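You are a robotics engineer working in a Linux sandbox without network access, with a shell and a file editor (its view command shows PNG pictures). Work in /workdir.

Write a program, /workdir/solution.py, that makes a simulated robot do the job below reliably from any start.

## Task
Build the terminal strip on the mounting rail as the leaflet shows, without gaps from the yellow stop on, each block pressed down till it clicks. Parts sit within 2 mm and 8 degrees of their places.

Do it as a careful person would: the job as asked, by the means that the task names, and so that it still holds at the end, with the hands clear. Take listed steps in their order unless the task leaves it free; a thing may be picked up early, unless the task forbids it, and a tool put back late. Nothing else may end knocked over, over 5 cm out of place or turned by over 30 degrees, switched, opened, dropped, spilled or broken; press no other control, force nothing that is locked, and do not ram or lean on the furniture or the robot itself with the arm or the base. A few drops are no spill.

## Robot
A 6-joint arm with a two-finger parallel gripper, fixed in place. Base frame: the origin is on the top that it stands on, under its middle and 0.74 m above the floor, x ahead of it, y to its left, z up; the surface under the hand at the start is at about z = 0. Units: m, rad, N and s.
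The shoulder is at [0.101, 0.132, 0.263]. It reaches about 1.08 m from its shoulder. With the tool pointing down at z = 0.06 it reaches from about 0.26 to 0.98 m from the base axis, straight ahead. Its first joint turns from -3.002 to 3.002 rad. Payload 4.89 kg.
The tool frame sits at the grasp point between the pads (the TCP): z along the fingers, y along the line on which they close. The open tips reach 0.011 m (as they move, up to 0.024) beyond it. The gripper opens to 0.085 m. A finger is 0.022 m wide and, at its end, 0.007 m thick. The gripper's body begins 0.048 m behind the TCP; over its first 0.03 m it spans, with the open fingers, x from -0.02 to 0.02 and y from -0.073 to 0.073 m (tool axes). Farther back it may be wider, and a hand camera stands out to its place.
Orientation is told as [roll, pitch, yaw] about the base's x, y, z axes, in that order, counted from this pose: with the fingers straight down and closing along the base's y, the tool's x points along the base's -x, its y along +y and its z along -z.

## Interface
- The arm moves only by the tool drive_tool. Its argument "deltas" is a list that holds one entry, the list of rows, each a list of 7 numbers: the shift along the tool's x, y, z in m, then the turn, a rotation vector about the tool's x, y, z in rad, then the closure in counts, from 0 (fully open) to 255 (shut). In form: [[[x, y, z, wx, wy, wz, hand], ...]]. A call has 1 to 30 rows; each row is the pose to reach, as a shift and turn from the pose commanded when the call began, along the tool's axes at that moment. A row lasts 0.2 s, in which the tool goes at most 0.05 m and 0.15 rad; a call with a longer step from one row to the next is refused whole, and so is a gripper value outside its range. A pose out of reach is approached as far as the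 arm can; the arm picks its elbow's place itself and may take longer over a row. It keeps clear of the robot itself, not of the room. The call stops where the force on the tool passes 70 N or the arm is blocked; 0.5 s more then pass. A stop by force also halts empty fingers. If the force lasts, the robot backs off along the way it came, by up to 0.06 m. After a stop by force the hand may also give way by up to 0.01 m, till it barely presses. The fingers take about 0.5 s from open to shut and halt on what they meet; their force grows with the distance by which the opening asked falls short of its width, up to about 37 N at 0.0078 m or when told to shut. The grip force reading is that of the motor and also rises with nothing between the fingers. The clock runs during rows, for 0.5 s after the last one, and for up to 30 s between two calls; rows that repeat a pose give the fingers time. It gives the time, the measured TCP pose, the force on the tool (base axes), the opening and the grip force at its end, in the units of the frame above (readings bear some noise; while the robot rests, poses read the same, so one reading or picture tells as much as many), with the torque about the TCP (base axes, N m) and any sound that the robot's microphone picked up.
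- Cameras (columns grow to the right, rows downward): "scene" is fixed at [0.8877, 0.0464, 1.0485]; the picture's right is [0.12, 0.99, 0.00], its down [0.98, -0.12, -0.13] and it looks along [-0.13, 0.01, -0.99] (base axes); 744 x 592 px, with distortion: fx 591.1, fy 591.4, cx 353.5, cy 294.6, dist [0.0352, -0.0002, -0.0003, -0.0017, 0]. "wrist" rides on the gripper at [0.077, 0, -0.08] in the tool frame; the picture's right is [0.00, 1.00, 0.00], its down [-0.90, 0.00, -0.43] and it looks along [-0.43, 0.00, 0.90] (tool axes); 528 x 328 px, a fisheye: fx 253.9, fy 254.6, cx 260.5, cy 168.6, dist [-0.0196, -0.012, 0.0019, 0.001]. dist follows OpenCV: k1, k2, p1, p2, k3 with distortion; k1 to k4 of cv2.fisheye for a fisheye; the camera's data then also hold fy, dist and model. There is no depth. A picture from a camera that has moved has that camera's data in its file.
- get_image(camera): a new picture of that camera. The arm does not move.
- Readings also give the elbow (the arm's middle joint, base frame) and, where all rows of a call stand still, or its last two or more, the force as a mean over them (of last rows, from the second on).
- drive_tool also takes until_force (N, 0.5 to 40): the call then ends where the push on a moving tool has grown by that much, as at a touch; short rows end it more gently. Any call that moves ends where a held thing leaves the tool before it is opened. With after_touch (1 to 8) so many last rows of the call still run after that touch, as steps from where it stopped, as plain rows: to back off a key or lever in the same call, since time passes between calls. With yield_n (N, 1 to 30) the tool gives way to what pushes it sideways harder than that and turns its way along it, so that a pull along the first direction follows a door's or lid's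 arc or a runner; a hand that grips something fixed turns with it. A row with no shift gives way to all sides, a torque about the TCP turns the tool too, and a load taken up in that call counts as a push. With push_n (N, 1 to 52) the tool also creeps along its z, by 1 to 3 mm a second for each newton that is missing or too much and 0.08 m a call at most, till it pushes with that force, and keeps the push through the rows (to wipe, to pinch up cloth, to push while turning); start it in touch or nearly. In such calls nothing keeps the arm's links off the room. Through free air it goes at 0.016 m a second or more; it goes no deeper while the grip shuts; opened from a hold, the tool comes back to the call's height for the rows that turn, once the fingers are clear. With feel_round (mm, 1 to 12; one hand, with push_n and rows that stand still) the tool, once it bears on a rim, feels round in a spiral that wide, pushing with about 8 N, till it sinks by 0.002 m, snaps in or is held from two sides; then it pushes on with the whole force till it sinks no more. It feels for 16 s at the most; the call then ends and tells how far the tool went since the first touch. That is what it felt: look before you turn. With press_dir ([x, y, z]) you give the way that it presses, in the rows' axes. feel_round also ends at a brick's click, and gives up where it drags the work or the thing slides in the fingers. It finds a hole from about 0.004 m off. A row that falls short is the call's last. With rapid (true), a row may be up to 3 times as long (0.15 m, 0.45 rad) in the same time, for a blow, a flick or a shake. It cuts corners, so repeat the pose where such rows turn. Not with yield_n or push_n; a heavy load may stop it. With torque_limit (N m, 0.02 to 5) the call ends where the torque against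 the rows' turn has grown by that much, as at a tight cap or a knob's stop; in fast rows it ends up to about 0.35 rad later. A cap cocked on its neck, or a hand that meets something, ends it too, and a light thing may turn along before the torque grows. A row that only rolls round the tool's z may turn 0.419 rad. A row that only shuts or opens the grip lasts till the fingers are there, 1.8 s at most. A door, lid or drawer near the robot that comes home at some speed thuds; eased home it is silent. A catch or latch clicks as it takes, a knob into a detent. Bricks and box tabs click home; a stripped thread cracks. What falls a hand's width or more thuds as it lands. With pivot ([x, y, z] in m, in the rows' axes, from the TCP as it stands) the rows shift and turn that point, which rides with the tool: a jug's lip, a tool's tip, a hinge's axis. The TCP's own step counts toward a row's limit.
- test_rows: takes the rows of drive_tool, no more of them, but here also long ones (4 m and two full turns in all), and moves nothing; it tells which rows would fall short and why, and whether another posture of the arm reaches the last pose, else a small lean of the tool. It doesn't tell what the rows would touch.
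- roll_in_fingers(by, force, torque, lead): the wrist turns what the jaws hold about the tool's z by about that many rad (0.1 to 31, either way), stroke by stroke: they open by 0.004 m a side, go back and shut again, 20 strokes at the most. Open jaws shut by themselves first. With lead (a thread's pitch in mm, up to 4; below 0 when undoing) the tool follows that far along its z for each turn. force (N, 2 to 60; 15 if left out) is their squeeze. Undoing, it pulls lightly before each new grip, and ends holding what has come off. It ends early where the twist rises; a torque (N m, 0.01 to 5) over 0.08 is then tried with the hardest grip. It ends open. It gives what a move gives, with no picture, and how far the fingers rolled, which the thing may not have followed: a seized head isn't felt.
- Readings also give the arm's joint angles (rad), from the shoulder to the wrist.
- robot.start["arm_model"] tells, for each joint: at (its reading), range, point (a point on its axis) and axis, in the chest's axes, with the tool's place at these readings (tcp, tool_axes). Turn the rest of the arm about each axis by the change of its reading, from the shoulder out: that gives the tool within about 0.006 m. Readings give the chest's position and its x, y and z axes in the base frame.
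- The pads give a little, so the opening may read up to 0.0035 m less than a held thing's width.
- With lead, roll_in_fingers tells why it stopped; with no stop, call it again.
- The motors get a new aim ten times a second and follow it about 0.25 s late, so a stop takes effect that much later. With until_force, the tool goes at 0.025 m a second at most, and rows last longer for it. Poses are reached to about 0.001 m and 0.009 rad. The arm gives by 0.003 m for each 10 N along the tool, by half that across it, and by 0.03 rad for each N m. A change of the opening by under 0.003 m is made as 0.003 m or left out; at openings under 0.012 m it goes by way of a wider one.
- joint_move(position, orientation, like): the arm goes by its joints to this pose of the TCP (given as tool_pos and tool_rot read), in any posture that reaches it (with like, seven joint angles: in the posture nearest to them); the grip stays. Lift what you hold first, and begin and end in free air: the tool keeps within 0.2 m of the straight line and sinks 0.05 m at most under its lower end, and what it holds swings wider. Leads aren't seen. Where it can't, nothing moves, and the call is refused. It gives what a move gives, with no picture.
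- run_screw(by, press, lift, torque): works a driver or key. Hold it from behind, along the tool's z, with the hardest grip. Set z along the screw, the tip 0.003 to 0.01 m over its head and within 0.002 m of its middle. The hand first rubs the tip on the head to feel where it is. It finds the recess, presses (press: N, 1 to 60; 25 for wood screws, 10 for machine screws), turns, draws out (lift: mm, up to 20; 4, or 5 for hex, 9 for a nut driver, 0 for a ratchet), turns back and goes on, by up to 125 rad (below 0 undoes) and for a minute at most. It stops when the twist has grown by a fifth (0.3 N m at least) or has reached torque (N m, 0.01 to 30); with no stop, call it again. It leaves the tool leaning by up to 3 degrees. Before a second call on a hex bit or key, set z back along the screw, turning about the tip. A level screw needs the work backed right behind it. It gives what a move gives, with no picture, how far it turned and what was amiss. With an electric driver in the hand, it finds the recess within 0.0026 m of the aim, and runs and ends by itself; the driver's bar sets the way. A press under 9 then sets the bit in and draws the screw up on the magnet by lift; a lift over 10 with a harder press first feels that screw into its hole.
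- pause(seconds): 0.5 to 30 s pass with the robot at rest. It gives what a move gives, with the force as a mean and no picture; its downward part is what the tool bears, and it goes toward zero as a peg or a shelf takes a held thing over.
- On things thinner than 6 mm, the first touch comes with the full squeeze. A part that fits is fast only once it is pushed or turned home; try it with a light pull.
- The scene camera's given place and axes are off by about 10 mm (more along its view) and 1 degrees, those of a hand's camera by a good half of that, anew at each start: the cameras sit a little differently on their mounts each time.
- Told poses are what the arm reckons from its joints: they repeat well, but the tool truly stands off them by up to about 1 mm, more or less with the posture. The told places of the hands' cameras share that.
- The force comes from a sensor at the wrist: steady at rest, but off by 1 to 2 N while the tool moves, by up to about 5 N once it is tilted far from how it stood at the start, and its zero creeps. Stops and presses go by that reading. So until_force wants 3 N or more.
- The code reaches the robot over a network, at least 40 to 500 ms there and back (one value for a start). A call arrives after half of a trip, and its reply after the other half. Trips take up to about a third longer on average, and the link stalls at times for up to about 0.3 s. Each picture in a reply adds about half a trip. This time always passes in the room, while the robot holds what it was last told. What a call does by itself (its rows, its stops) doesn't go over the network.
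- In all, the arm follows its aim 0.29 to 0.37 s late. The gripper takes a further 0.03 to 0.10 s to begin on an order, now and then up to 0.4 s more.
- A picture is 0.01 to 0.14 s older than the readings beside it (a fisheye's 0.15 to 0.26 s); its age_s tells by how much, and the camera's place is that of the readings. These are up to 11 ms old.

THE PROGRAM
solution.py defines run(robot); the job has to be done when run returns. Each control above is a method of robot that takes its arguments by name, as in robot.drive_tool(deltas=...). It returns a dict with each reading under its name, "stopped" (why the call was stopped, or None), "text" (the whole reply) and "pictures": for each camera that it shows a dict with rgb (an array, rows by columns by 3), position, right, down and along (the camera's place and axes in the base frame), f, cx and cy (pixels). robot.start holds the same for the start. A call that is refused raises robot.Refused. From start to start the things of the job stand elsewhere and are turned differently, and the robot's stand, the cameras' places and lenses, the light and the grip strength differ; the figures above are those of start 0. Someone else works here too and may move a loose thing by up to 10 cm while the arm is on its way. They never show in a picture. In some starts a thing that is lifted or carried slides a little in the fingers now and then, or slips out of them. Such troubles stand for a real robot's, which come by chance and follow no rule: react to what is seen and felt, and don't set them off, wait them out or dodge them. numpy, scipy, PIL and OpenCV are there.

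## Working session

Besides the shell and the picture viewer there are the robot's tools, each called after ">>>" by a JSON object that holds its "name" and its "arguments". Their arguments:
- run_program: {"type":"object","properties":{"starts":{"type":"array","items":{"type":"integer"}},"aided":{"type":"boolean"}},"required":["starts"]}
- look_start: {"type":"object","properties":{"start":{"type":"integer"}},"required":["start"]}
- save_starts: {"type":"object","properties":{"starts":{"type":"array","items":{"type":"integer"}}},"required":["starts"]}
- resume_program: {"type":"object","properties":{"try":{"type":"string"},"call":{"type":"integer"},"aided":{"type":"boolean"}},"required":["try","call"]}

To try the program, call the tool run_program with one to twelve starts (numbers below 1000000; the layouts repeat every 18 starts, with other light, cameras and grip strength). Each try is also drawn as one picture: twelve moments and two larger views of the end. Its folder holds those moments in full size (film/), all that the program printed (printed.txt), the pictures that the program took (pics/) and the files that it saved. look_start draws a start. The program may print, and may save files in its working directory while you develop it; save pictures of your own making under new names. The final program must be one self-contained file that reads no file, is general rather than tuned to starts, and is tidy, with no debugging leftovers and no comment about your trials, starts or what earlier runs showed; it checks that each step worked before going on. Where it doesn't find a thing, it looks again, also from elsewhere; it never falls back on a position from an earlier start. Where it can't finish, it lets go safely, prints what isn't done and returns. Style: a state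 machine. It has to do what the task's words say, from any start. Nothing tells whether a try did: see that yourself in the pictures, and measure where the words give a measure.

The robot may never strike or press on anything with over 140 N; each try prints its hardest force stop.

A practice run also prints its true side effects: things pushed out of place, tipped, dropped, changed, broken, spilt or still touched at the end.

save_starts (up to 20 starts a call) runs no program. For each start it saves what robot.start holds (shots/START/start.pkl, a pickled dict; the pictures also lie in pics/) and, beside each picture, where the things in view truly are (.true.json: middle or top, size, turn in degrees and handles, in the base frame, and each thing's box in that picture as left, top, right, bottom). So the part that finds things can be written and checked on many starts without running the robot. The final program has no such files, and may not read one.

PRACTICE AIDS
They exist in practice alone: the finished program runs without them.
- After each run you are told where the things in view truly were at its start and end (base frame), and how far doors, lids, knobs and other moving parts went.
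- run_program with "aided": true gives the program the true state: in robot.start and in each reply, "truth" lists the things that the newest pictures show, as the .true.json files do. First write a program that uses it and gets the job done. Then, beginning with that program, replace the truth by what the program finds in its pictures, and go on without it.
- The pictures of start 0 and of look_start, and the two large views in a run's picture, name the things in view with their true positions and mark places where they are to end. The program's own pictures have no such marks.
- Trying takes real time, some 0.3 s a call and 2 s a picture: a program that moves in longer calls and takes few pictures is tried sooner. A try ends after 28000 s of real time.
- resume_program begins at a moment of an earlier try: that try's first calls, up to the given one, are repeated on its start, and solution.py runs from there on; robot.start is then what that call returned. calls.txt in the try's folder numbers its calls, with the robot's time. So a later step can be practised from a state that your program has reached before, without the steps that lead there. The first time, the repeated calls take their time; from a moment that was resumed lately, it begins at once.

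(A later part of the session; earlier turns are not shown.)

View /workdir/v/a.png

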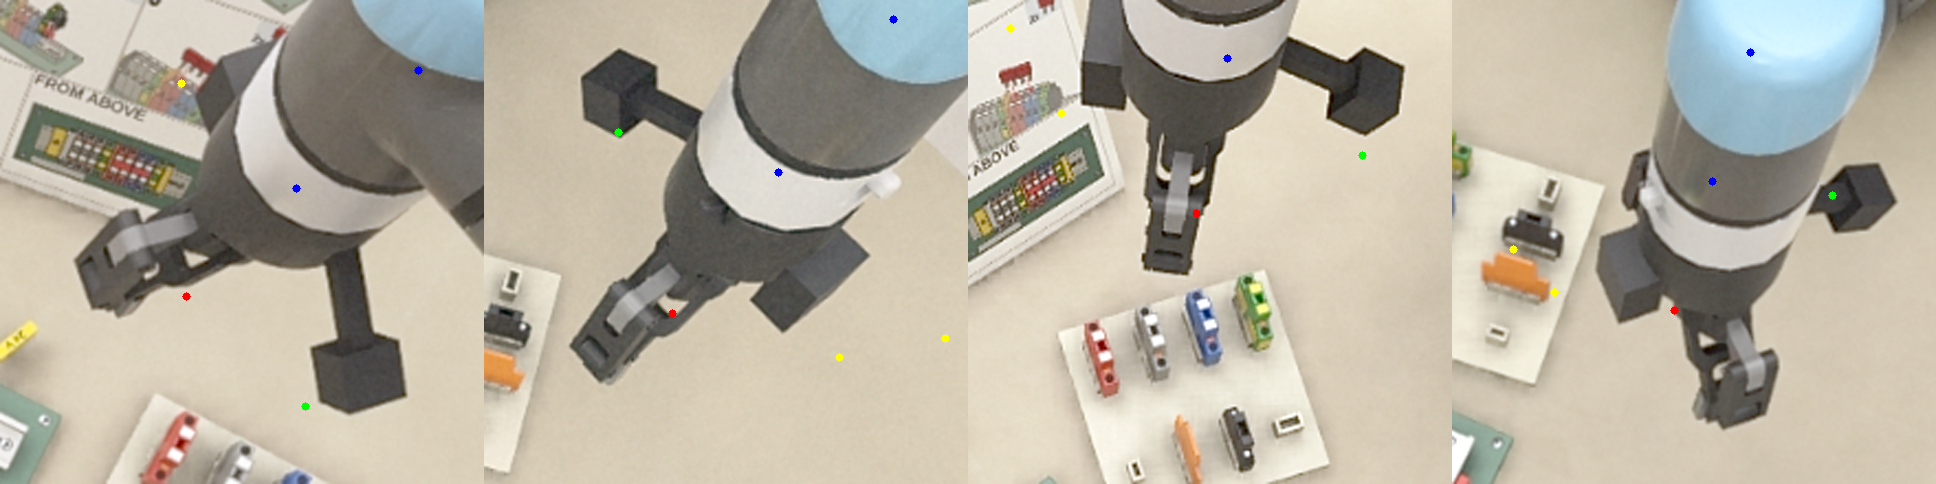

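```bash
cd /workdir; ls; ls src dev; wc -l src/* dev/*.py; cat src/00_head.py src/10_geom.py
```

```text
base0.py
base1.py
cam0.py
dev
mont.py
pics
runs
shots
solution.py
src
start0
t1.py
v
dev:
L.py
board.pkl
board2.pkl
board3.pkl
coarse.pkl
geom_old.py
m_board.py
m_board2.py
m_small.py
m_tray.py
meas.py
t.py
t_fix.py
tray.pkl

src:
00_head.py
10_geom.py
20_shapes.py
30_view.py
    8 src/00_head.py
  191 src/10_geom.py
  184 src/20_shapes.py
  190 src/30_view.py
   32 dev/L.py
  191 dev/geom_old.py
   19 dev/m_board.py
   10 dev/m_board2.py
   28 dev/m_small.py
   49 dev/m_tray.py
   74 dev/meas.py
   11 dev/t.py
   15 dev/t_fix.py
 1002 total
import itertools
import math
from collections import namedtuple

import cv2
import numpy as np
from scipy.spatial.transform import Rotation

# ---------------------------------------------------------------- geometry

MM = 1e-3
UP = np.array([0.0, 0.0, 1.0])
TOOL_DOWN = np.diag([-1.0, 1.0, -1.0])


def pose(rot=None, at=(0.0, 0.0, 0.0)):
    T = np.eye(4)
    if rot is not None:
        T[:3, :3] = rot
    T[:3, 3] = at
    return T


def shift(x=0.0, y=0.0, z=0.0):
    return pose(None, (x, y, z))


def turn(x=0.0, y=0.0, z=0.0):
    """The pose that turns by this rotation vector."""
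    return pose(cv2.Rodrigues(np.array([x, y, z], float))[0])


def inv(T):
    return pose(T[:3, :3].T, -T[:3, :3].T @ T[:3, 3])


def carry(T, points):
    return np.asarray(points, float) @ T[:3, :3].T + T[:3, 3]


def rotvec(rot):
    return Rotation.from_matrix(rot[:3, :3]).as_rotvec()


def unit(v):
    return v / (np.linalg.norm(v, axis=-1, keepdims=True) + 1e-12)


def heading(T):
    return math.atan2(T[1, 0], T[0, 0])


def wrap(angle):
    return (angle + math.pi) % (2 * math.pi) - math.pi


def moved(T, by):
    """T shifted in the base frame."""
    return pose(T[:3, :3], T[:3, 3] + by)


def nudged(T, twist):
    """T shifted and turned about its own origin, both along the base's axes."""
    return pose(turn(*twist[3:])[:3, :3] @ T[:3, :3], T[:3, 3] + twist[:3])


def between(A, B, share):
    rot = A[:3, :3] @ turn(*(share * rotvec(inv(A) @ B)))[:3, :3]
    return pose(rot, A[:3, 3] + share * (B[:3, 3] - A[:3, 3]))


def apart(A, B):
    """Distance and angle between two poses."""
    return np.linalg.norm(A[:3, 3] - B[:3, 3]), np.linalg.norm(rotvec(inv(A) @ B))


Piece = namedtuple("Piece", "corners planes edges paint")


def prism(axis, low, high, outline, paint):
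    """A convex outline (mm, over the other two axes) drawn out along an axis."""
    n = len(outline)
    others = [a for a in range(3) if a != axis]
    corners = np.zeros((2 * n, 3))
    corners[:, others] = np.tile(outline, (2, 1))
    corners[:, axis] = [low] * n + [high] * n
    corners *= MM
    along = np.eye(3)[axis]
    middle = corners.mean(0)
    planes = []
    faces = [(-along, 0), (along, n)]
    faces += [(unit(np.cross(corners[(i + 1) % n] - corners[i], along)), i) for i in range(n)]
    for normal, i in faces:
        normal = normal if normal @ (corners[i] - middle) > 0 else -normal
        planes.append([*normal, normal @ corners[i]])
    edges = [e for i in range(n) for e in ((i, (i + 1) % n), (n + i, n + (i + 1) % n), (i, n + i))]
    return Piece(corners, np.array(planes), edges, paint)


def box(xs, ys, zs, paint):
    """A box in mm; a single number stands for plus and minus that much."""
    (x0, x1), (y0, y1), (z0, z1) = (sorted(s) if np.ndim(s) else (-s, s) for s in (xs, ys, zs))
    return prism(2, z0, z1, [(x0, y0), (x1, y0), (x1, y1), (x0, y1)], paint)


def slab(half_x, side, paint):
    """A plate across x whose outline is this (y, z) side and its mirror image."""
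    return prism(0, -half_x, half_x, side + [(-y, z) for y, z in side[::-1]], paint)


def disc(x, y, z, radius, paint):
    ring = [(x + radius * math.cos(a), y + radius * math.sin(a)) for a in np.arange(8) * math.pi / 4]
    return prism(2, z - 0.5, z + 0.1, ring, paint)


class Shape:
    """A rigid thing made of convex pieces, with points spread along their edges."""

    SIDES = 10

    def __init__(self, pieces, spacing=1.5 * MM):
        self.pieces = pieces
        self.planes = np.zeros((len(pieces), self.SIDES, 4))
        self.planes[..., 3] = 1.0
        for row, piece in zip(self.planes, pieces):
            row[:len(piece.planes)] = piece.planes
        self.colours = np.array([PAINTS[p.paint] for p in pieces], float)
        self.lows = np.array([p.corners.min(0) for p in pieces])
        self.highs = np.array([p.corners.max(0) for p in pieces])
        self.low, self.high = self.lows.min(0), self.highs.max(0)
        self.middle = (self.low + self.high) / 2
        self.radius = np.linalg.norm(self.high - self.middle)
        self.corners = np.vstack([p.corners for p in pieces])
        ends = [(p.corners[i], p.corners[j]) for p in pieces for i, j in p.edges]
        counts = [int(np.linalg.norm(b - a) / spacing) for a, b in ends]
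        self.points = np.vstack([a + np.outer((np.arange(n) + 1) / (n + 1), b - a)
                                 for (a, b), n in zip(ends, counts)])
        self.tangents = np.repeat([unit(b - a) for a, b in ends], counts, 0)
        self.edge_of = np.repeat(np.arange(len(ends)), counts)

    def cast(self, eye, rays):
        """Distance, piece and face at which each ray first meets the shape."""
        far = np.full(len(rays), np.inf)
        piece = np.zeros(len(rays), int)
        face = np.zeros(len(rays), int)
        to_middles = (self.lows + self.highs) / 2 - eye
        radii = np.linalg.norm(self.highs - self.lows, axis=1) / 2
        near = (rays @ to_middles.T) ** 2 > (to_middles ** 2).sum(1) - radii ** 2
        for k in np.flatnonzero(near.any(0)):
            rows = np.flatnonzero(near[:, k])
            planes = self.pieces[k].planes
            slope = rays[rows] @ planes[:, :3].T
            slope[np.abs(slope) < 1e-12] = 1e-12
            t = (planes[:, 3] - planes[:, :3] @ eye) / slope
            entries = np.where(slope < 0, t, -np.inf)
            entry = entries.max(1)
            hit = (entry < np.where(slope > 0, t, np.inf).min(1)) & (entry > 0) & (entry < far[rows] - 1e-7)
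            rows = rows[hit]
            far[rows], piece[rows], face[rows] = entry[hit], k, entries[hit].argmax(1)
        return far, piece, face


class Thing:
    def __init__(self, kind, shape, T):
        self.kind, self.shape, self.T = kind, shape, T

    @property
    def middle(self):
        return carry(self.T, self.shape.middle)


Hits = namedtuple("Hits", "far thing piece normal colour")


def cast(things, eye, rays):
    """What each ray from the eye meets first; thing -1 is the table."""
    n = len(rays)
    far = np.where(rays[:, 2] < -1e-6, (eye[2] + 0.003) / np.maximum(-rays[:, 2], 1e-6), 10.0)
    hits = Hits(far, np.full(n, -1), np.zeros(n, int), np.tile(UP, (n, 1)),
                np.tile(np.array(PAINTS["table"], float), (n, 1)))
    for k, thing in enumerate(things):
        to = thing.middle - eye
        rows = np.flatnonzero((rays @ to) ** 2 > to @ to - thing.shape.radius ** 2)
        if len(rows):
            rot = thing.T[:3, :3]
            t, piece, face = thing.shape.cast((eye - thing.T[:3, 3]) @ rot, rays[rows] @ rot)
            first = t < far[rows]
            rows, piece = rows[first], piece[first]
            far[rows], hits.thing[rows], hits.piece[rows] = t[first], k, piece
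            hits.normal[rows] = thing.shape.planes[piece, face[first], :3] @ rot.T
            hits.colour[rows] = thing.shape.colours[piece]
    return hits


def shaded(hits):
    """The colours to expect at these hits under light from above."""
    return hits.colour * (0.66 + 0.34 * hits.normal[:, 2:])
```

```bash
cd /workdir; cat src/20_shapes.py src/30_view.py
```

```text
# ------------------------------------------------- the things of the job (mm)

PAINTS = {
    "table": (200, 184, 152), "tray": (222, 213, 190), "board": (88, 135, 108),
    "riser": (55, 95, 72), "steel": (215, 212, 203), "slot": (45, 55, 45),
    "label": (228, 222, 210), "yellow": (235, 205, 40), "grey": (150, 148, 145),
    "red": (215, 48, 42), "blue": (50, 95, 180), "green": (70, 160, 55),
    "black": (50, 48, 48), "orange": (235, 125, 40), "white": (238, 232, 226),
    "hole": (30, 28, 28), "pin": (205, 195, 165), "hand": (35, 33, 28),
    "paper": (215, 205, 182), "ink": (50, 65, 45), "print": (150, 150, 125),
}
PLATE_TOP = 8.0         # top of the board and of the trays
STOP_FACE = -63.5       # where the strip begins, along the board
FOOT_HEIGHT = 21.5      # height of a clicked block's feet
PITCH_PLAY = 0.2        # a block takes this much more rail than its thickness


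def board_pieces():
    pieces = [box(115, 42, (0, PLATE_TOP), "board"), box(95, 13.5, (PLATE_TOP, 20), "riser"),
              box(95, 13.5, (20, 21.4), "steel"), box((-79.4, STOP_FACE), 19.5, (25.5, 43.5), "yellow"),
              box((-93.2, -23.1), (-39.1, -28.9), (7, 8.2), "label")]
    for s in (1, -1):
        pieces += [box(95, (s * 12, s * 13.5), (21.4, 26), "steel"),
                   box(95, (s * 12, s * 17.5), (26, 27.5), "steel")]
    for x in range(-50, 76, 25):
        pieces.append(box((x - 7.5, min(x + 7.5, 78)), 3, (21, 21.5), "slot"))
    return pieces


def feet(half_x, half_y, paint):
    return [box(half_x, (s * 17.8, s * half_y), (0, 6), paint) for s in (1, -1)]


def terminal_pieces(paint):
    tag = "yellow" if paint == "green" else "white"
    pieces = [box(5.9, 28, (6, 33.5), paint), box(5.9, 14.2, (33.5, 49), paint),
              box(2.6, 4, (48, 49.05), "hole")] + feet(5.9, 24, paint)
    for s in (1, -1):
        pieces += [box(4.3, (s * 5.8, s * 12.2), (48, 49.1), tag), disc(0, s * 22.2, 33.5, 4.2, "hole")]
        if paint == "green":
            pieces += [box(6, (s * 4, s * 23), (11, 27.5), tag)]
    return pieces


def end_stop_pieces():
    return [slab(4.9, [(25, 6), (25, 20), (20, 28)], "black"),
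            box(4.9, 14, (28, 44), "black")] + feet(4.9, 24, "black")


def partition_pieces():
    return [box(1.9, 28, (6, 36), "orange"),
            slab(1.9, [(17, 36), (17, 53), (13, 58)], "orange")] + feet(1.9, 24, "orange")


def jumper_pieces():
    pins = [box((s * 4.4, s * 7.8), 2.8, (0, 13.7), "pin") for s in (1, -1)]
    return [box(10.9, 3.9, (13.7, 28), "red")] + pins


def marker_pieces(paint):
    return [box(4.5, 19, (13.2, 29), paint), slab(2, [(3.4, 0), (5.3, 1.8), (5.3, 13.2)], paint)]


# A grip site: the part's axis along which the jaws close, the width there, and
# the two faces' extent (low and high, over the other two axes).
Site = namedtuple("Site", "axis width low high")
Kind = namedtuple("Kind", "shape paint sites")


def terminal_kind(paint):
    return Kind(Shape(terminal_pieces(paint)), paint,
                [Site(1, 28.4, (-5.9, 33.5), (5.9, 49)), Site(1, 56, (-5.9, 6), (5.9, 33.5)),
                 Site(0, 11.8, (-14.2, 6), (14.2, 49))])


def marker_kind(paint):
    return Kind(Shape(marker_pieces(paint), MM), paint,
                [Site(0, 9, (-19, 13.2), (19, 29)), Site(1, 38, (-4.5, 13.2), (4.5, 29)),
                 Site(2, 29, (-2, -3.4), (2, 3.4))])


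KINDS = {
    "grey terminal": terminal_kind("grey"),
    "red terminal": terminal_kind("red"),
    "blue terminal": terminal_kind("blue"),
    "earth terminal": terminal_kind("green"),
    "end stop": Kind(Shape(end_stop_pieces()), "black",
                     [Site(1, 28, (-4.9, 28), (4.9, 44)), Site(1, 50, (-4.9, 6), (4.9, 20)),
                      Site(0, 9.8, (-14, 6), (14, 44))]),
    "partition plate": Kind(Shape(partition_pieces()), "orange",
                            [Site(1, 34, (-1.9, 36), (1.9, 53)), Site(1, 56, (-1.9, 6), (1.9, 36)),
                             Site(0, 3.8, (-15, 6), (15, 58))]),
    "jumper": Kind(Shape(jumper_pieces(), MM), "red",
                   [Site(1, 7.8, (-10.9, 13.7), (10.9, 28)), Site(0, 21.8, (-3.9, 13.7), (3.9, 28)),
                    Site(2, 28, (-7.8, -2.8), (7.8, 2.8))]),
    "white marker": marker_kind("white"),
    "yellow marker": marker_kind("yellow"),
}

# The blocks' slots in the two trays: x, y and what the slot is made for.
TRAY_SLOTS = {
    "first tray": [(-66, 48, "end stop"), (-22, 48, "earth terminal"), (22, 48, "grey terminal"),
                   (66, 48, "blue terminal"), (-22, -48, "grey terminal"), (22, -48, "red terminal")],
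    "second tray": [(-66, 48, "red terminal"), (-22, 48, "grey terminal"), (22, 48, "blue terminal"),
                    (66, 48, "earth terminal"), (-22, -48, "partition plate"), (22, -48, "end stop")],
}


def thickness(kind):
    return round(2 * KINDS[kind].shape.high[0] / MM)


def tray_pieces(name):
    pieces = [box(91.5, 87.5, (0, PLATE_TOP), "tray")]
    for x, y, kind in TRAY_SLOTS[name]:
        half = thickness(kind) / 2
        pieces += [box((x + s * (half + 0.4), x + s * (half + 3.3)), (y - 22, y + 22), (PLATE_TOP, 19.4), "tray")
                   for s in (1, -1)]
    side = 66 if name == "first tray" else -66
    for x, outer, inner in ((side, (5.2, 8.4), (2.4, 5.6)), (-side, (11.1, 6.5), (8.3, 3.6))):
        for (dx, dy), zs, paint in ((outer, (PLATE_TOP, 24.3), "tray"), (inner, (24, 24.4), "hole")):
            pieces.append(box((x - dx, x + dx), (-48 - dy, -48 + dy), zs, paint))
    return pieces


def leaflet_pieces():
    """The leaning sheet on its foot; the origin is the middle of its lower edge."""
    def picture(outline, paint):
        flat = prism(2, 0, 0.5, outline, paint)
        lean = turn(math.radians(60))
        planes = np.c_[flat.planes[:, :3] @ lean[:3, :3].T, flat.planes[:, 3]]
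        return Piece(carry(lean, flat.corners), planes, flat.edges, paint)

    pieces = [prism(0, -211, 211, [(0, 0), (152, 263), (152, 0)], "paper"),
              picture([(-199, 226), (-182, 245), (-106, 226), (-116, 207)], "ink"),
              picture([(-91, 41), (-71, 69), (0, 76), (45, 40), (31, 11)], "ink"),
              picture([(62, 20), (62, 70), (200, 70), (200, 20)], "ink"),
              picture([(-199, 279), (-199, 297), (28, 297), (28, 279)], "print")]
    for u, v in ((-41, 200), (57, 200), (157, 210), (-155, 115), (-53, 115), (42, 115), (145, 115), (-152, 28)):
        pieces.append(picture([(u - 42, v - 5), (u - 30, v + 17), (u + 42, v), (u + 32, v - 18)], "print"))
    return pieces


FIXTURES = {
    "board": Shape(board_pieces(), 2.5 * MM),
    "first tray": Shape(tray_pieces("first tray"), 2.5 * MM),
    "second tray": Shape(tray_pieces("second tray"), 2.5 * MM),
    "leaflet": Shape(leaflet_pieces(), 20 * MM),
}

# The leaflet's steps 2 to 7, from the yellow stop on.
STRIP = ["end stop", "grey terminal", "grey terminal", "grey terminal", "earth terminal",
         "partition plate", "red terminal", "red terminal", "blue terminal", "blue terminal",
         "earth terminal", "end stop"]
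# Its steps 8 and 9: a plug, and the blocks of the strip that take it.
PLUGS = [("jumper", (6, 7)), ("jumper", (8, 9)), ("white marker", (0,)), ("yellow marker", (11,))]

Seat = namedtuple("Seat", "kind T hosts")


def leaflet_seats():
    """Every part's place in the board's frame, in the order of the leaflet."""
    seats, x = [], STOP_FACE
    for kind in STRIP:
        pitch = thickness(kind) + PITCH_PLAY
        seats.append(Seat(kind, shift((x + pitch / 2) * MM, 0, FOOT_HEIGHT * MM), ()))
        x += pitch
    for kind, hosts in PLUGS:
        host_top = FOOT_HEIGHT * MM + KINDS[STRIP[hosts[0]]].shape.high[2]
        x = np.mean([seats[h].T[0, 3] for h in hosts])
        seats.append(Seat(kind, shift(x, 0, host_top - KINDS[kind].shape.lows[0, 2]), hosts))
    return seats


SEATS = leaflet_seats()


def stocked(name, T):
    """A fixture at this pose, with the blocks that its slots are made for."""
    blocks = [Thing(kind, KINDS[kind].shape, T @ shift(x * MM, y * MM, PLATE_TOP * MM))
              for x, y, kind in TRAY_SLOTS.get(name, [])]
    return [Thing(name, FIXTURES[name], T)] + blocks


# ------------------------------------------------------------------ pictures


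class Mount:
    """The small correction of a camera's told pose, in the camera's own frame."""

    def __init__(self):
        self.T = np.eye(4)


class View:
    """A picture with its camera. Colours are scaled so that the table has its usual colour."""

    def __init__(self, picture, mount, hand=None):
        axes = np.array([picture["right"], picture["down"], picture["along"]], float).T
        self.told = pose(Rotation.from_matrix(axes).as_matrix(), picture["position"])
        self.mount, self.hand = mount, hand
        self.fisheye = picture["model"] == "fisheye"
        self.K = np.array([[picture["f"], 0, picture["cx"]], [0, picture["fy"], picture["cy"]], [0, 0, 1]])
        self.dist = np.array(picture["dist"], float)
        raw = np.asarray(picture["rgb"], np.float32)
        self.height, self.width = raw.shape[:2]
        self.valid = np.zeros(raw.shape[:2], bool)
        self.valid[4:-4, 4:-4] = True
        if self.fisheye:
            rows, columns = np.indices(raw.shape[:2])
            self.valid &= np.hypot(columns - self.K[0, 2], rows - self.K[1, 2]) < 0.93 * self.K[0, 0]
        self.rgb = raw * (np.array(PAINTS["table"]) / self.table_colour(raw)).astype(np.float32)

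    def table_colour(self, raw):
        """The commonest bright, warm colour."""
        pixels = raw[self.valid][::7]
        pixels = pixels[pixels.sum(1) > 200]
        if len(pixels) < 50:
            return np.array(PAINTS["table"], float)
        hues = tint(pixels)[:, :2]
        warm = (np.abs(hues - tint(PAINTS["table"])[:2]) < 0.06).all(1)
        if warm.sum() > 50:
            pixels, hues = pixels[warm], hues[warm]
        tries = hues[::max(1, len(hues) // 60)]
        near = np.linalg.norm(hues[None] - tries[:, None], axis=2) < 0.012
        return np.median(pixels[near[near.sum(1).argmax()]], axis=0)

    @property
    def T(self):
        return self.told @ self.mount.T

    @property
    def eye(self):
        return self.T[:3, 3]

    def project(self, points):
        T = self.T
        x, y, z = np.moveaxis((np.asarray(points, float) - T[:3, 3]) @ T[:3, :3], -1, 0)
        if self.fisheye:
            r = np.hypot(x, y) + 1e-12
            angle = np.minimum(np.arctan2(r, z), 1.4)
            scale = angle * np.polyval([*self.dist[::-1], 1], angle ** 2) / r
            a, b = x * scale, y * scale
        else:
            x, y = (np.clip(c / np.maximum(z, 1e-3), -3, 3) for c in (x, y))
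            k1, k2, p1, p2, k3 = self.dist
            r2 = x * x + y * y
            scale = 1 + r2 * (k1 + r2 * (k2 + r2 * k3))
            a = x * scale + 2 * p1 * x * y + p2 * (r2 + 2 * x * x)
            b = y * scale + p1 * (r2 + 2 * y * y) + 2 * p2 * x * y
        return np.stack([self.K[0, 0] * a + self.K[0, 2], self.K[1, 1] * b + self.K[1, 2]], -1)

    def rays(self, pixels):
        pixels = np.asarray(pixels, float).reshape(-1, 1, 2)
        undistort = cv2.fisheye.undistortPoints if self.fisheye else cv2.undistortPoints
        flat = undistort(pixels, self.K, self.dist).reshape(-1, 2)
        return unit(np.c_[flat, np.ones(len(flat))] @ self.T[:3, :3].T)

    def at_height(self, pixels, z):
        rays = self.rays(pixels)
        return self.eye + rays * ((z - self.eye[2]) / np.minimum(rays[:, 2], -0.05))[:, None]

    def index(self, pixels):
        """Rows and columns of these pixels, held inside the picture."""
        return (np.clip(np.rint(pixels[..., 1]), 0, self.height - 1).astype(int),
                np.clip(np.rint(pixels[..., 0]), 0, self.width - 1).astype(int))

    def shows(self, pixels):
        return self.valid[self.index(pixels)]

    def pixel_size(self, point):
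        return np.linalg.norm(point - self.eye) / self.K[0, 0]


def tint(rgb):
    """Two hue coordinates, which shade hardly changes, and the log of the brightness."""
    rgb = np.asarray(rgb, np.float32)
    total = rgb.sum(-1) + 60
    return np.stack([(rgb[..., 0] - rgb[..., 1]) / total, (rgb[..., 1] - rgb[..., 2]) / total, np.log(total)], -1)


def likeness(rgb, paint):
    """From 0 to 1, how much these colours look like the paint, lit or in shade."""
    have = tint(rgb)
    best = 0
    for light in (1.0, 0.6):
        want = tint(np.array(PAINTS[paint]) * light)
        spread = 0.02 + 0.25 * np.linalg.norm(want[:2])
        best = np.maximum(best, np.exp(-0.5 * (((have - want) / [spread, spread, 0.22]) ** 2).sum(-1)))
    return best


def peaks(field, radius, count, least):
    """The highest local maxima of a picture-sized field, as pixels."""
    size = 2 * max(1, int(radius)) + 1
    rows, columns = np.nonzero((field >= cv2.dilate(field, np.ones((size, size), np.uint8))) & (field > least))
    order = np.argsort(-field[rows, columns])[:count]
    return np.c_[columns, rows][order].astype(float)


# ------------------------------------------- finding the board, trays and leaflet

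# Patches of colour from which a search starts: point (mm), paint and radius (mm).
ANCHORS = {
    "board": [((-71, 0, 43), "yellow", 8), ((0, 30, 8), "board", 10)],
    "first tray": [((66, 48, 40), "blue", 8), ((22, -48, 40), "red", 8)],
    "second tray": [((22, 48, 40), "blue", 8), ((-22, -48, 40), "orange", 6)],
    "leaflet": [((131, 22, 39), "ink", 22), ((-20, 22, 39), "ink", 22), ((-153, 113, 196), "ink", 12)],
}


def contrast_space(rgb):
    have = tint(rgb)
    return have * np.array([4, 4, 1], np.float32)


def probe_of(name):
    """Points on and round a fixture as seen from above, with their colours."""
    things = stocked(name, np.eye(4))
    shape = things[0].shape
    rim = 0 if name == "leaflet" else 0.012
    grid = np.stack(np.meshgrid(*(np.arange(shape.low[a] - rim, shape.high[a] + rim, 0.002) for a in (0, 1))), -1)
    eye = shape.middle + 30 * UP
    rays = unit(np.c_[grid.reshape(-1, 2), np.zeros(grid.size // 2)] - eye)
    hits = cast(things, eye, rays)
    points = eye + rays * hits.far[:, None]
    keep = []
    for colour in np.unique(hits.colour, axis=0):
        rows = np.flatnonzero((hits.colour == colour).all(1) & ((hits.thing >= 0) | (rim > 0)))
        keep += list(np.random.default_rng(0).permutation(rows)[:int(1.3 * len(rows) ** 0.55)])
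    return points[keep], contrast_space(hits.colour[keep])


def correlate(view, picture, probe, places):
    """How well the probe's colours match the picture with the fixture at each (x, y, yaw)."""
    points, colours = probe
    c, s = np.cos(places[:, 2:]), np.sin(places[:, 2:])
    world = np.stack([places[:, :1] + c * points[:, 0] - s * points[:, 1],
                      places[:, 1:2] + s * points[:, 0] + c * points[:, 1],
                      np.broadcast_to(points[:, 2], (len(places), len(points)))], -1)
    index = view.index(view.project(world))
    seen = view.valid[index][..., None].astype(np.float32)
    count = seen.sum(1, keepdims=True) + 1e-3
    have, want = (seen * (v - (v * seen).sum(1, keepdims=True) / count) for v in (picture[index], colours))
    norm = np.sqrt(((have ** 2).sum((1, 2)) + 0.01 * len(points)) * (want ** 2).sum((1, 2))) + 1e-6
    return (have * want).sum((1, 2)) / norm * (count[:, 0, 0] / len(points)) ** 0.35


def search_fixture(view, name):
    """The best pose of a fixture in one picture, and its score (1 is perfect)."""
    probe = probe_of(name)
    pixel = view.eye[2] / view.K[0, 0]
    yaws = np.arange(0, 2 * math.pi, math.radians(7.5))
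    places = [np.zeros((1, 3))]
    for point, paint, radius in ANCHORS[name]:
        x, y, z = np.array(point) * MM
        field = cv2.GaussianBlur((likeness(view.rgb, paint) * view.valid).astype(np.float32), (0, 0),
                                 0.7 * radius * MM / pixel)
        for spot in peaks(field, 2 * radius * MM / pixel, 14, 0.03):
            at = view.at_height(spot, z)[0]
            places.append(np.c_[at[0] - x * np.cos(yaws) + y * np.sin(yaws),
                                at[1] - x * np.sin(yaws) - y * np.cos(yaws), yaws])
    places = np.vstack(places)
    random = np.random.default_rng(0)
    for blur, keep, spread in ((6, 30, 12), (5, 20, 8), (4, 12, 5), (3, 8, 3), (2, 4, 2), (1.5, 3, 1), (1.5, 1, 0)):
        picture = contrast_space(cv2.GaussianBlur(view.rgb, (0, 0), max(0.6, blur * MM / pixel)))
        scores = correlate(view, picture, probe, places)
        best = places[np.argsort(-scores)[:keep]]
        jitter = random.normal(size=(40, len(best), 3)) * spread * np.array([MM, MM, 0.007])
        places = np.vstack([best, (best + jitter).reshape(-1, 3)])
    x, y, yaw = best[0]
    return shift(x, y) @ turn(0, 0, yaw), float(scores.max())
```

```bash
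cd /workdir; cat dev/L.py dev/t_fix.py dev/meas.py; cat base0.py base1.py 2>/dev/null || cat dev/base0.py dev/base1.py
```

```text
import glob,pickle,json,sys,os,time
sys.path.insert(0,'/workdir')
from mont import mont
for _f in sorted(glob.glob('/workdir/src/*.py')): exec(compile(open(_f).read(),_f,'exec'))
np.set_printoptions(suppress=True,precision=2,linewidth=160)
def start(s): return pickle.load(open(f'/workdir/shots/{s}/start.pkl','rb'))
def truth(s): return json.load(open(f'/workdir/shots/{s}/pics/000_scene.true.json'))['things']
def true_trays(s):
    t=truth(s); out={}
    part=[x for x in t if x['name']=='partition plate'][0]
    for name in TRAY_SLOTS:
        best=None
        for b in [x for x in t if x['name']=='blue terminal']:
            sl=[q for q in TRAY_SLOTS[name] if q[2]=='blue terminal'][0]
            T=shift(*b['centre'][:2])@turn(0,0,np.radians(b['yaw']))@shift(-sl[0]*MM,-sl[1]*MM)
            e=0;A=[];Bq=[]
            for x,y,k in TRAY_SLOTS[name]:
                p=carry(T,[x*MM,y*MM,0])[:2]; c=min((q for q in t if q['name']==k),key=lambda q:np.linalg.norm(q['centre'][:2]-p))
                e+=np.linalg.norm(c['centre'][:2]-p); A.append(complex(x,y)*MM);Bq.append(complex(*c['centre'][:2]))
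            if best is None or e<best[0]:
                A=np.array(A);Bq=np.array(Bq); a=np.angle(((Bq-Bq.mean())*np.conj(A-A.mean())).sum()); o=Bq.mean()-A.mean()*np.exp(1j*a)
                best=(e,shift(o.real,o.imag)@turn(0,0,a))
        out[name]=best[1]
    return out
def bgr(v): return np.clip(v.rgb,0,255).astype(np.uint8)[...,::-1].copy()
def wire(im,v,things,sc=1,off=(0,0),col=(255,0,255)):
    for th in things:
        P=carry(th.T,th.shape.points); d=P-v.eye; far=np.linalg.norm(d,axis=1)
        h=cast(things,v.eye,d/far[:,None]); uv=(v.project(P[h.far>far-0.001])-off+0.5)*sc-0.5
        uv=np.rint(uv).astype(int); ok=(uv>=0).all(1)&(uv[:,0]<im.shape[1])&(uv[:,1]<im.shape[0])
        im[uv[ok,1],uv[ok,0]]=col
    return im
from L import *
R={}
for s in range(36):
    d=start(s); tt=true_trays(s); line=f'{s:2d}'; t0=time.time()
    v=View(d['pictures']['scene'],Mount()); r={}
    for n in FIXTURES:
        T,sc=search_fixture(v,n); r[n]=T
        line+=f' | {n[:6]} {sc:.2f}'
        if n in tt: line+=' %4.0f %3.0f'%(apart(T,tt[n])[0]*1e3,np.degrees(apart(T,tt[n])[1]))
        if n=='leaflet':
            q=inv(r['board'])@T; line+=' %4.0f %4.0f %3.0f'%(q[0,3]*1e3,q[1,3]*1e3,np.degrees(heading(q)))
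    for n in tt:
        q=inv(r['board'])@tt[n]; line+=' | %4.0f %4.0f %3.0f'%(q[0,3]*1e3,q[1,3]*1e3,np.degrees(heading(q)))
    R[s]=r; print(line,'%.1fs'%(time.time()-t0))
pickle.dump(R,open('coarse.pkl','wb'))
import sys,pickle,numpy as np,cv2
sys.path.insert(0,'/workdir')
exec(open('/workdir/src/00_head.py').read())
PAINTS=dict(table=(200,184,152),board=(88,135,108),riser=(45,80,60),steel=(215,212,203),slot=(45,55,45),yellow=(235,205,40),label=(228,222,210),tray=(222,213,190),
 grey=(150,148,145),red=(210,50,42),blue=(50,95,180),green=(70,160,55),black=(50,48,48),orange=(235,125,40),white=(238,232,226),hole=(30,28,28),pin=(170,160,130),hand=(35,33,28))
exec(open('/workdir/dev/geom_old.py').read())
from cam0 import Cam,load
def camat(c,he):
    # he: correction in camera frame
    import copy; d=copy.copy(c); d.c=c.c+c.R@he[:3]; d.R=c.R@turn(*he[3:])[:3,:3]; return d
FING=np.zeros((328,528),np.uint8)
for s in (0,1):
    p=np.array([(20,328),(60,262),(115,262),(152,205),(190,205),(192,255),(175,328)]); 
    if s: p=np.array([(513,328),(473,262),(418,262),(381,205),(343,205),(341,255),(358,328)])
    cv2.fillPoly(FING,[p],1)
yy,xx=np.mgrid[:328,:528]; FING[np.hypot(xx-260.5,yy-168.6)>235]=1; FING[:6]=1;FING[-6:]=1
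def samples(c,things,k,gap=2.0):
    th=things[k]; P=carry(th.T,th.shape.points); t=th.shape.tangents@th.T[:3,:3].T
    uv=c.proj(P); d=c.proj(P+t*1e-4)-uv; ln=np.linalg.norm(d,axis=1); d=unit(d); n=np.c_[-d[:,1],d[:,0]]
    ok=(uv[:,0]>0)&(uv[:,0]<527)&(uv[:,1]>0)&(uv[:,1]<327)&(ln>0.04)
    ok[ok]=FING[uv[ok,1].astype(int),uv[ok,0].astype(int)]==0
    i=np.flatnonzero(ok)
    if len(i)==0: return i,uv[i],n[i],np.zeros((0,3))
    dist=np.linalg.norm(P[i]-c.c,axis=1)
    hs=[cast(things,c.c,c.ray(uv[i]+n[i]*o)) for o in (-gap,-0.15,0.15,gap)]
    col=[shaded(h) for h in hs]
    vis=(np.minimum(abs(hs[1].far-dist),abs(hs[2].far-dist))<0.0007)&(np.minimum(hs[1].far,hs[2].far)>dist-0.0007)
    step=col[2]-col[1]; mag=np.linalg.norm(step,axis=1)
    clean=(np.linalg.norm(col[0]-col[1],axis=1)+np.linalg.norm(col[3]-col[2],axis=1))<0.35*mag
    g=vis&clean&(mag>25)
    return i[g],uv[i[g]],n[i[g]],step[g]
def measure(c,uv,n,step,rng):
    img=c.rgb.astype(np.float32); o=np.arange(-rng-1.5,rng+1.51,0.5); t=np.c_[n[:,1],-n[:,0]]
    prof=0
    for s in (-1,0,1):
        q=(uv[:,None]+n[:,None]*o[None,:,None]+s*t[:,None]).astype(np.float32)
        prof=prof+cv2.remap(img,q[...,0],q[...,1],cv2.INTER_CUBIC)/3
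    g=np.einsum('nkc,nc->nk',prof[:,3:]-prof[:,:-3],unit(step)); oo=(o[3:]+o[:-3])/2
    w=g[:,1:-1]*np.exp(-0.5*(oo[1:-1]/rng)**2)*((g[:,1:-1]>=g[:,2:])&(g[:,1:-1]>=g[:,:-2])); j=w.argmax(1)+1; r=np.arange(len(j))
    a,b,cc=g[r,j-1],g[r,j],g[r,j+1]
    off=oo[j]+0.25*(a-cc)/np.minimum(a-2*b+cc,-1e-6)
    return off,(w.max(1)>0)*b
def fit(cams,build,par,free,rngs,verbose=True,prior={}):
    par=dict(par)
    he=lambda p:np.array([p['hx']*MM,p['hy']*MM,p['hz']*MM,*np.radians([p['ha'],p['hb'],p['hc']])])
    for rng in rngs:
        things=build(par,None); counts=[t.shape.counts for t in things]; obs=[]
        for c0 in cams:
            c=camat(c0,he(par))
            for k in range(len(things)):
                i,uv,n,step=samples(c,things,k)
                if len(i)==0: continue
                off,b=measure(c,uv,n,step,rng); g=b>8
                obs.append((c0,k,i[g],uv[g]+n[g]*off[g,None],n[g],np.minimum(b[g]/30,1),np.sign(step[g].sum(1))))
        def res(p):
            th=build(p,counts)
            return np.concatenate([((camat(c0,he(p)).proj(carry(th[k].T,th[k].shape.points[i]))-q)*n).sum(1)-p['bias']*sg for c0,k,i,q,n,w,sg in obs])
        W=np.concatenate([o[5] for o in obs]); r=res(par)
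        J=np.stack([(res({**par,f:par[f]+0.01})-r)/0.01 for f in free],1); dx=np.zeros(len(free))
        for it in range(12):
            e=r+J@dx; s=max(0.3,rng*0.5*0.75**it); w=W/(1+(e/s)**2)
            H=J.T@(J*w[:,None])+0.3*np.eye(len(free)); dx=-np.linalg.solve(H,J.T@(w*r))
        for f,d in zip(free,dx): par[f]+=d
        if verbose: print('rng',rng,'n',len(r),'med',np.median(abs(e)).round(3))
    sd=np.sqrt(np.diag(np.linalg.inv(H)))*0.3
    print(' '.join(f'{f}={par[f]:.2f}'+('?' if s>0.15 else '') for f,s in zip(free,sd)))
    return par,he(par)
def draw(c,things,sc=2,crop=None):
    im=cv2.resize(c.rgb[...,::-1],None,fx=sc,fy=sc,interpolation=cv2.INTER_CUBIC)
    for k in range(len(things)):
        i,uv,n,step=samples(c,things,k,0.2)
        for p in uv: im[int(round((p[1]+.5)*sc-.5))%im.shape[0],int(round((p[0]+.5)*sc-.5))%im.shape[1]]=(255,0,255)
    if crop: im=im[crop[1]*sc:crop[3]*sc,crop[0]*sc:crop[2]*sc]
    return im
import numpy as np, cv2, pickle, json
from scipy.spatial.transform import Rotation as Rot
R0=np.diag([-1.,1.,-1.])
def rpy2R(r): return Rot.from_euler('xyz',r).as_matrix()@R0
def R2rpy(R): return Rot.from_matrix(R@R0).as_euler('xyz')
def down(yaw): return rpy2R([0,0,yaw])
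class Arm:
    def __init__(s,robot):
        s.r=robot; s.last=robot.start; s.hand=0; s.sync(); s.log=[]
    def sync(s):
        s.p=np.array(s.last['tool_pos'],float); s.R=rpy2R(s.last['tool_rot'])
    def mp(s): return np.array(s.last['tool_pos'],float)
    def mR(s): return rpy2R(s.last['tool_rot'])
    def go(s,p=None,R=None,hand=None,step=0.045,rstep=0.14,hold=0,**kw):
        p=s.p if p is None else np.array(p,float); R=s.R if R is None else R
        if hand is not None: s.hand=hand
        while True:
            d=s.R.T@(p-s.p); w=Rot.from_matrix(s.R.T@R).as_rotvec()
            n=max(1,int(np.ceil(max(np.linalg.norm(d)/step,np.linalg.norm(w)/rstep))))
            m=min(n,30-hold)
            rows=[[*map(float,d*k/n),*map(float,w*k/n),s.hand] for k in range(1,m+1)]
            if m==n: rows+=[rows[-1]]*hold
            s.last=s.r.drive_tool(deltas=[rows],**kw)
            if s.last['stopped']:
                print('STOP',s.last['stopped']); s.sync(); return s.last
            s.p=s.p+s.R@d*m/n; s.R=s.R@Rot.from_rotvec(w*m/n).as_matrix()
            if m==n: return s.last
    def pic(s,name,cam='wrist'):
        o=s.r.get_image(camera=cam)
        pickle.dump(o,open(name+'.pkl','wb'))
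        return o
    def show(s,tag=''):
        l=s.last
        print(tag,'t',l['clock'],'pos',l['tool_pos'],'err mm',np.round((s.mp()-s.p)*1e3,1),'rerr',np.round(Rot.from_matrix(s.mR()@s.R.T).as_rotvec(),4),'F',l['contact_force'],'T',l['wrist_torque'],'w',l['gripper_width'],'g',l['grasp_force'],l.get('sound',''))
CP=np.array([0.077,0,-0.08]); CA=np.array([-0.4326,0,0.9016])
def look(arm,target,dist,yaw,pitch=0.0,name=None):
    R=down(yaw)@Rot.from_rotvec([0,pitch,0]).as_matrix()
    p=np.array(target)-R@(CP+CA*dist)
    arm.go(p,R,hold=1); arm.show(name)
    return arm.pic(name)
def Rz(a): return Rot.from_rotvec([0,0,a]).as_matrix()
B=(np.array([0.67975,0.0996,0.00025]),np.radians(45.22))
TA=(np.array([0.55984,-0.09307,-0.0002]),np.radians(56.79))
TB=(np.array([0.84559,0.29801,0.0003]),np.radians(44.70))
def P(F,x,y,z): return F[0]+Rz(F[1])@np.array([x,y,z])*1e-3
def L(F,p): return np.round(Rz(F[1]).T@(np.array(p)-F[0])*1e3,1)
def tip(w): return 11-44+np.sqrt(57.5**2-(w/2-5.7)**2)
def cnt(w): return int(round(255*(1-w/85)))
def exact(a,p,R,n=3):
    a.go(p,R,hold=1)
    for i in range(n):
        e=p-a.mp(); w=Rot.from_matrix(R@a.mR().T).as_rotvec()
        print('   exact',np.round(e*1e3,1),np.round(w*1e3,1))
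        if np.linalg.norm(e)<0.0002 and np.linalg.norm(w)<0.002: break
        a.go(a.p+e,Rot.from_rotvec(w).as_matrix()@a.R,hold=1)
def st(a,F,tag):
    l=a.last
    extra=[x for x in l['text'].split('\n') if x.split(':')[0] not in ('clock','tool_pos','tool_rot','contact_force','wrist_torque','gripper_width','grasp_force','joint angles','elbow','mean force','chest position','chest axes',"joints allow a turn about the tool's z of")]
    print(tag,'t',l['clock'],'cmd',L(F,a.p),'at',L(F,a.mp()),'F',np.round(Rz(F[1]).T@l['contact_force'],1),'T',np.round(Rz(F[1]).T@l['wrist_torque'],2),'w',l['gripper_width'],'g',l['grasp_force'],extra)
def truth(a,F,name,rad=0.13):
    o=a.pic(name)
    for t in o['truth']:
        q=L(F,t['centre'])
        if abs(q[0])<110 and abs(q[1])<45: print('    truth',t['name'],q,round(t['yaw']-np.degrees(F[1]),1),t['tilt'],t['foot_top_z'])
```

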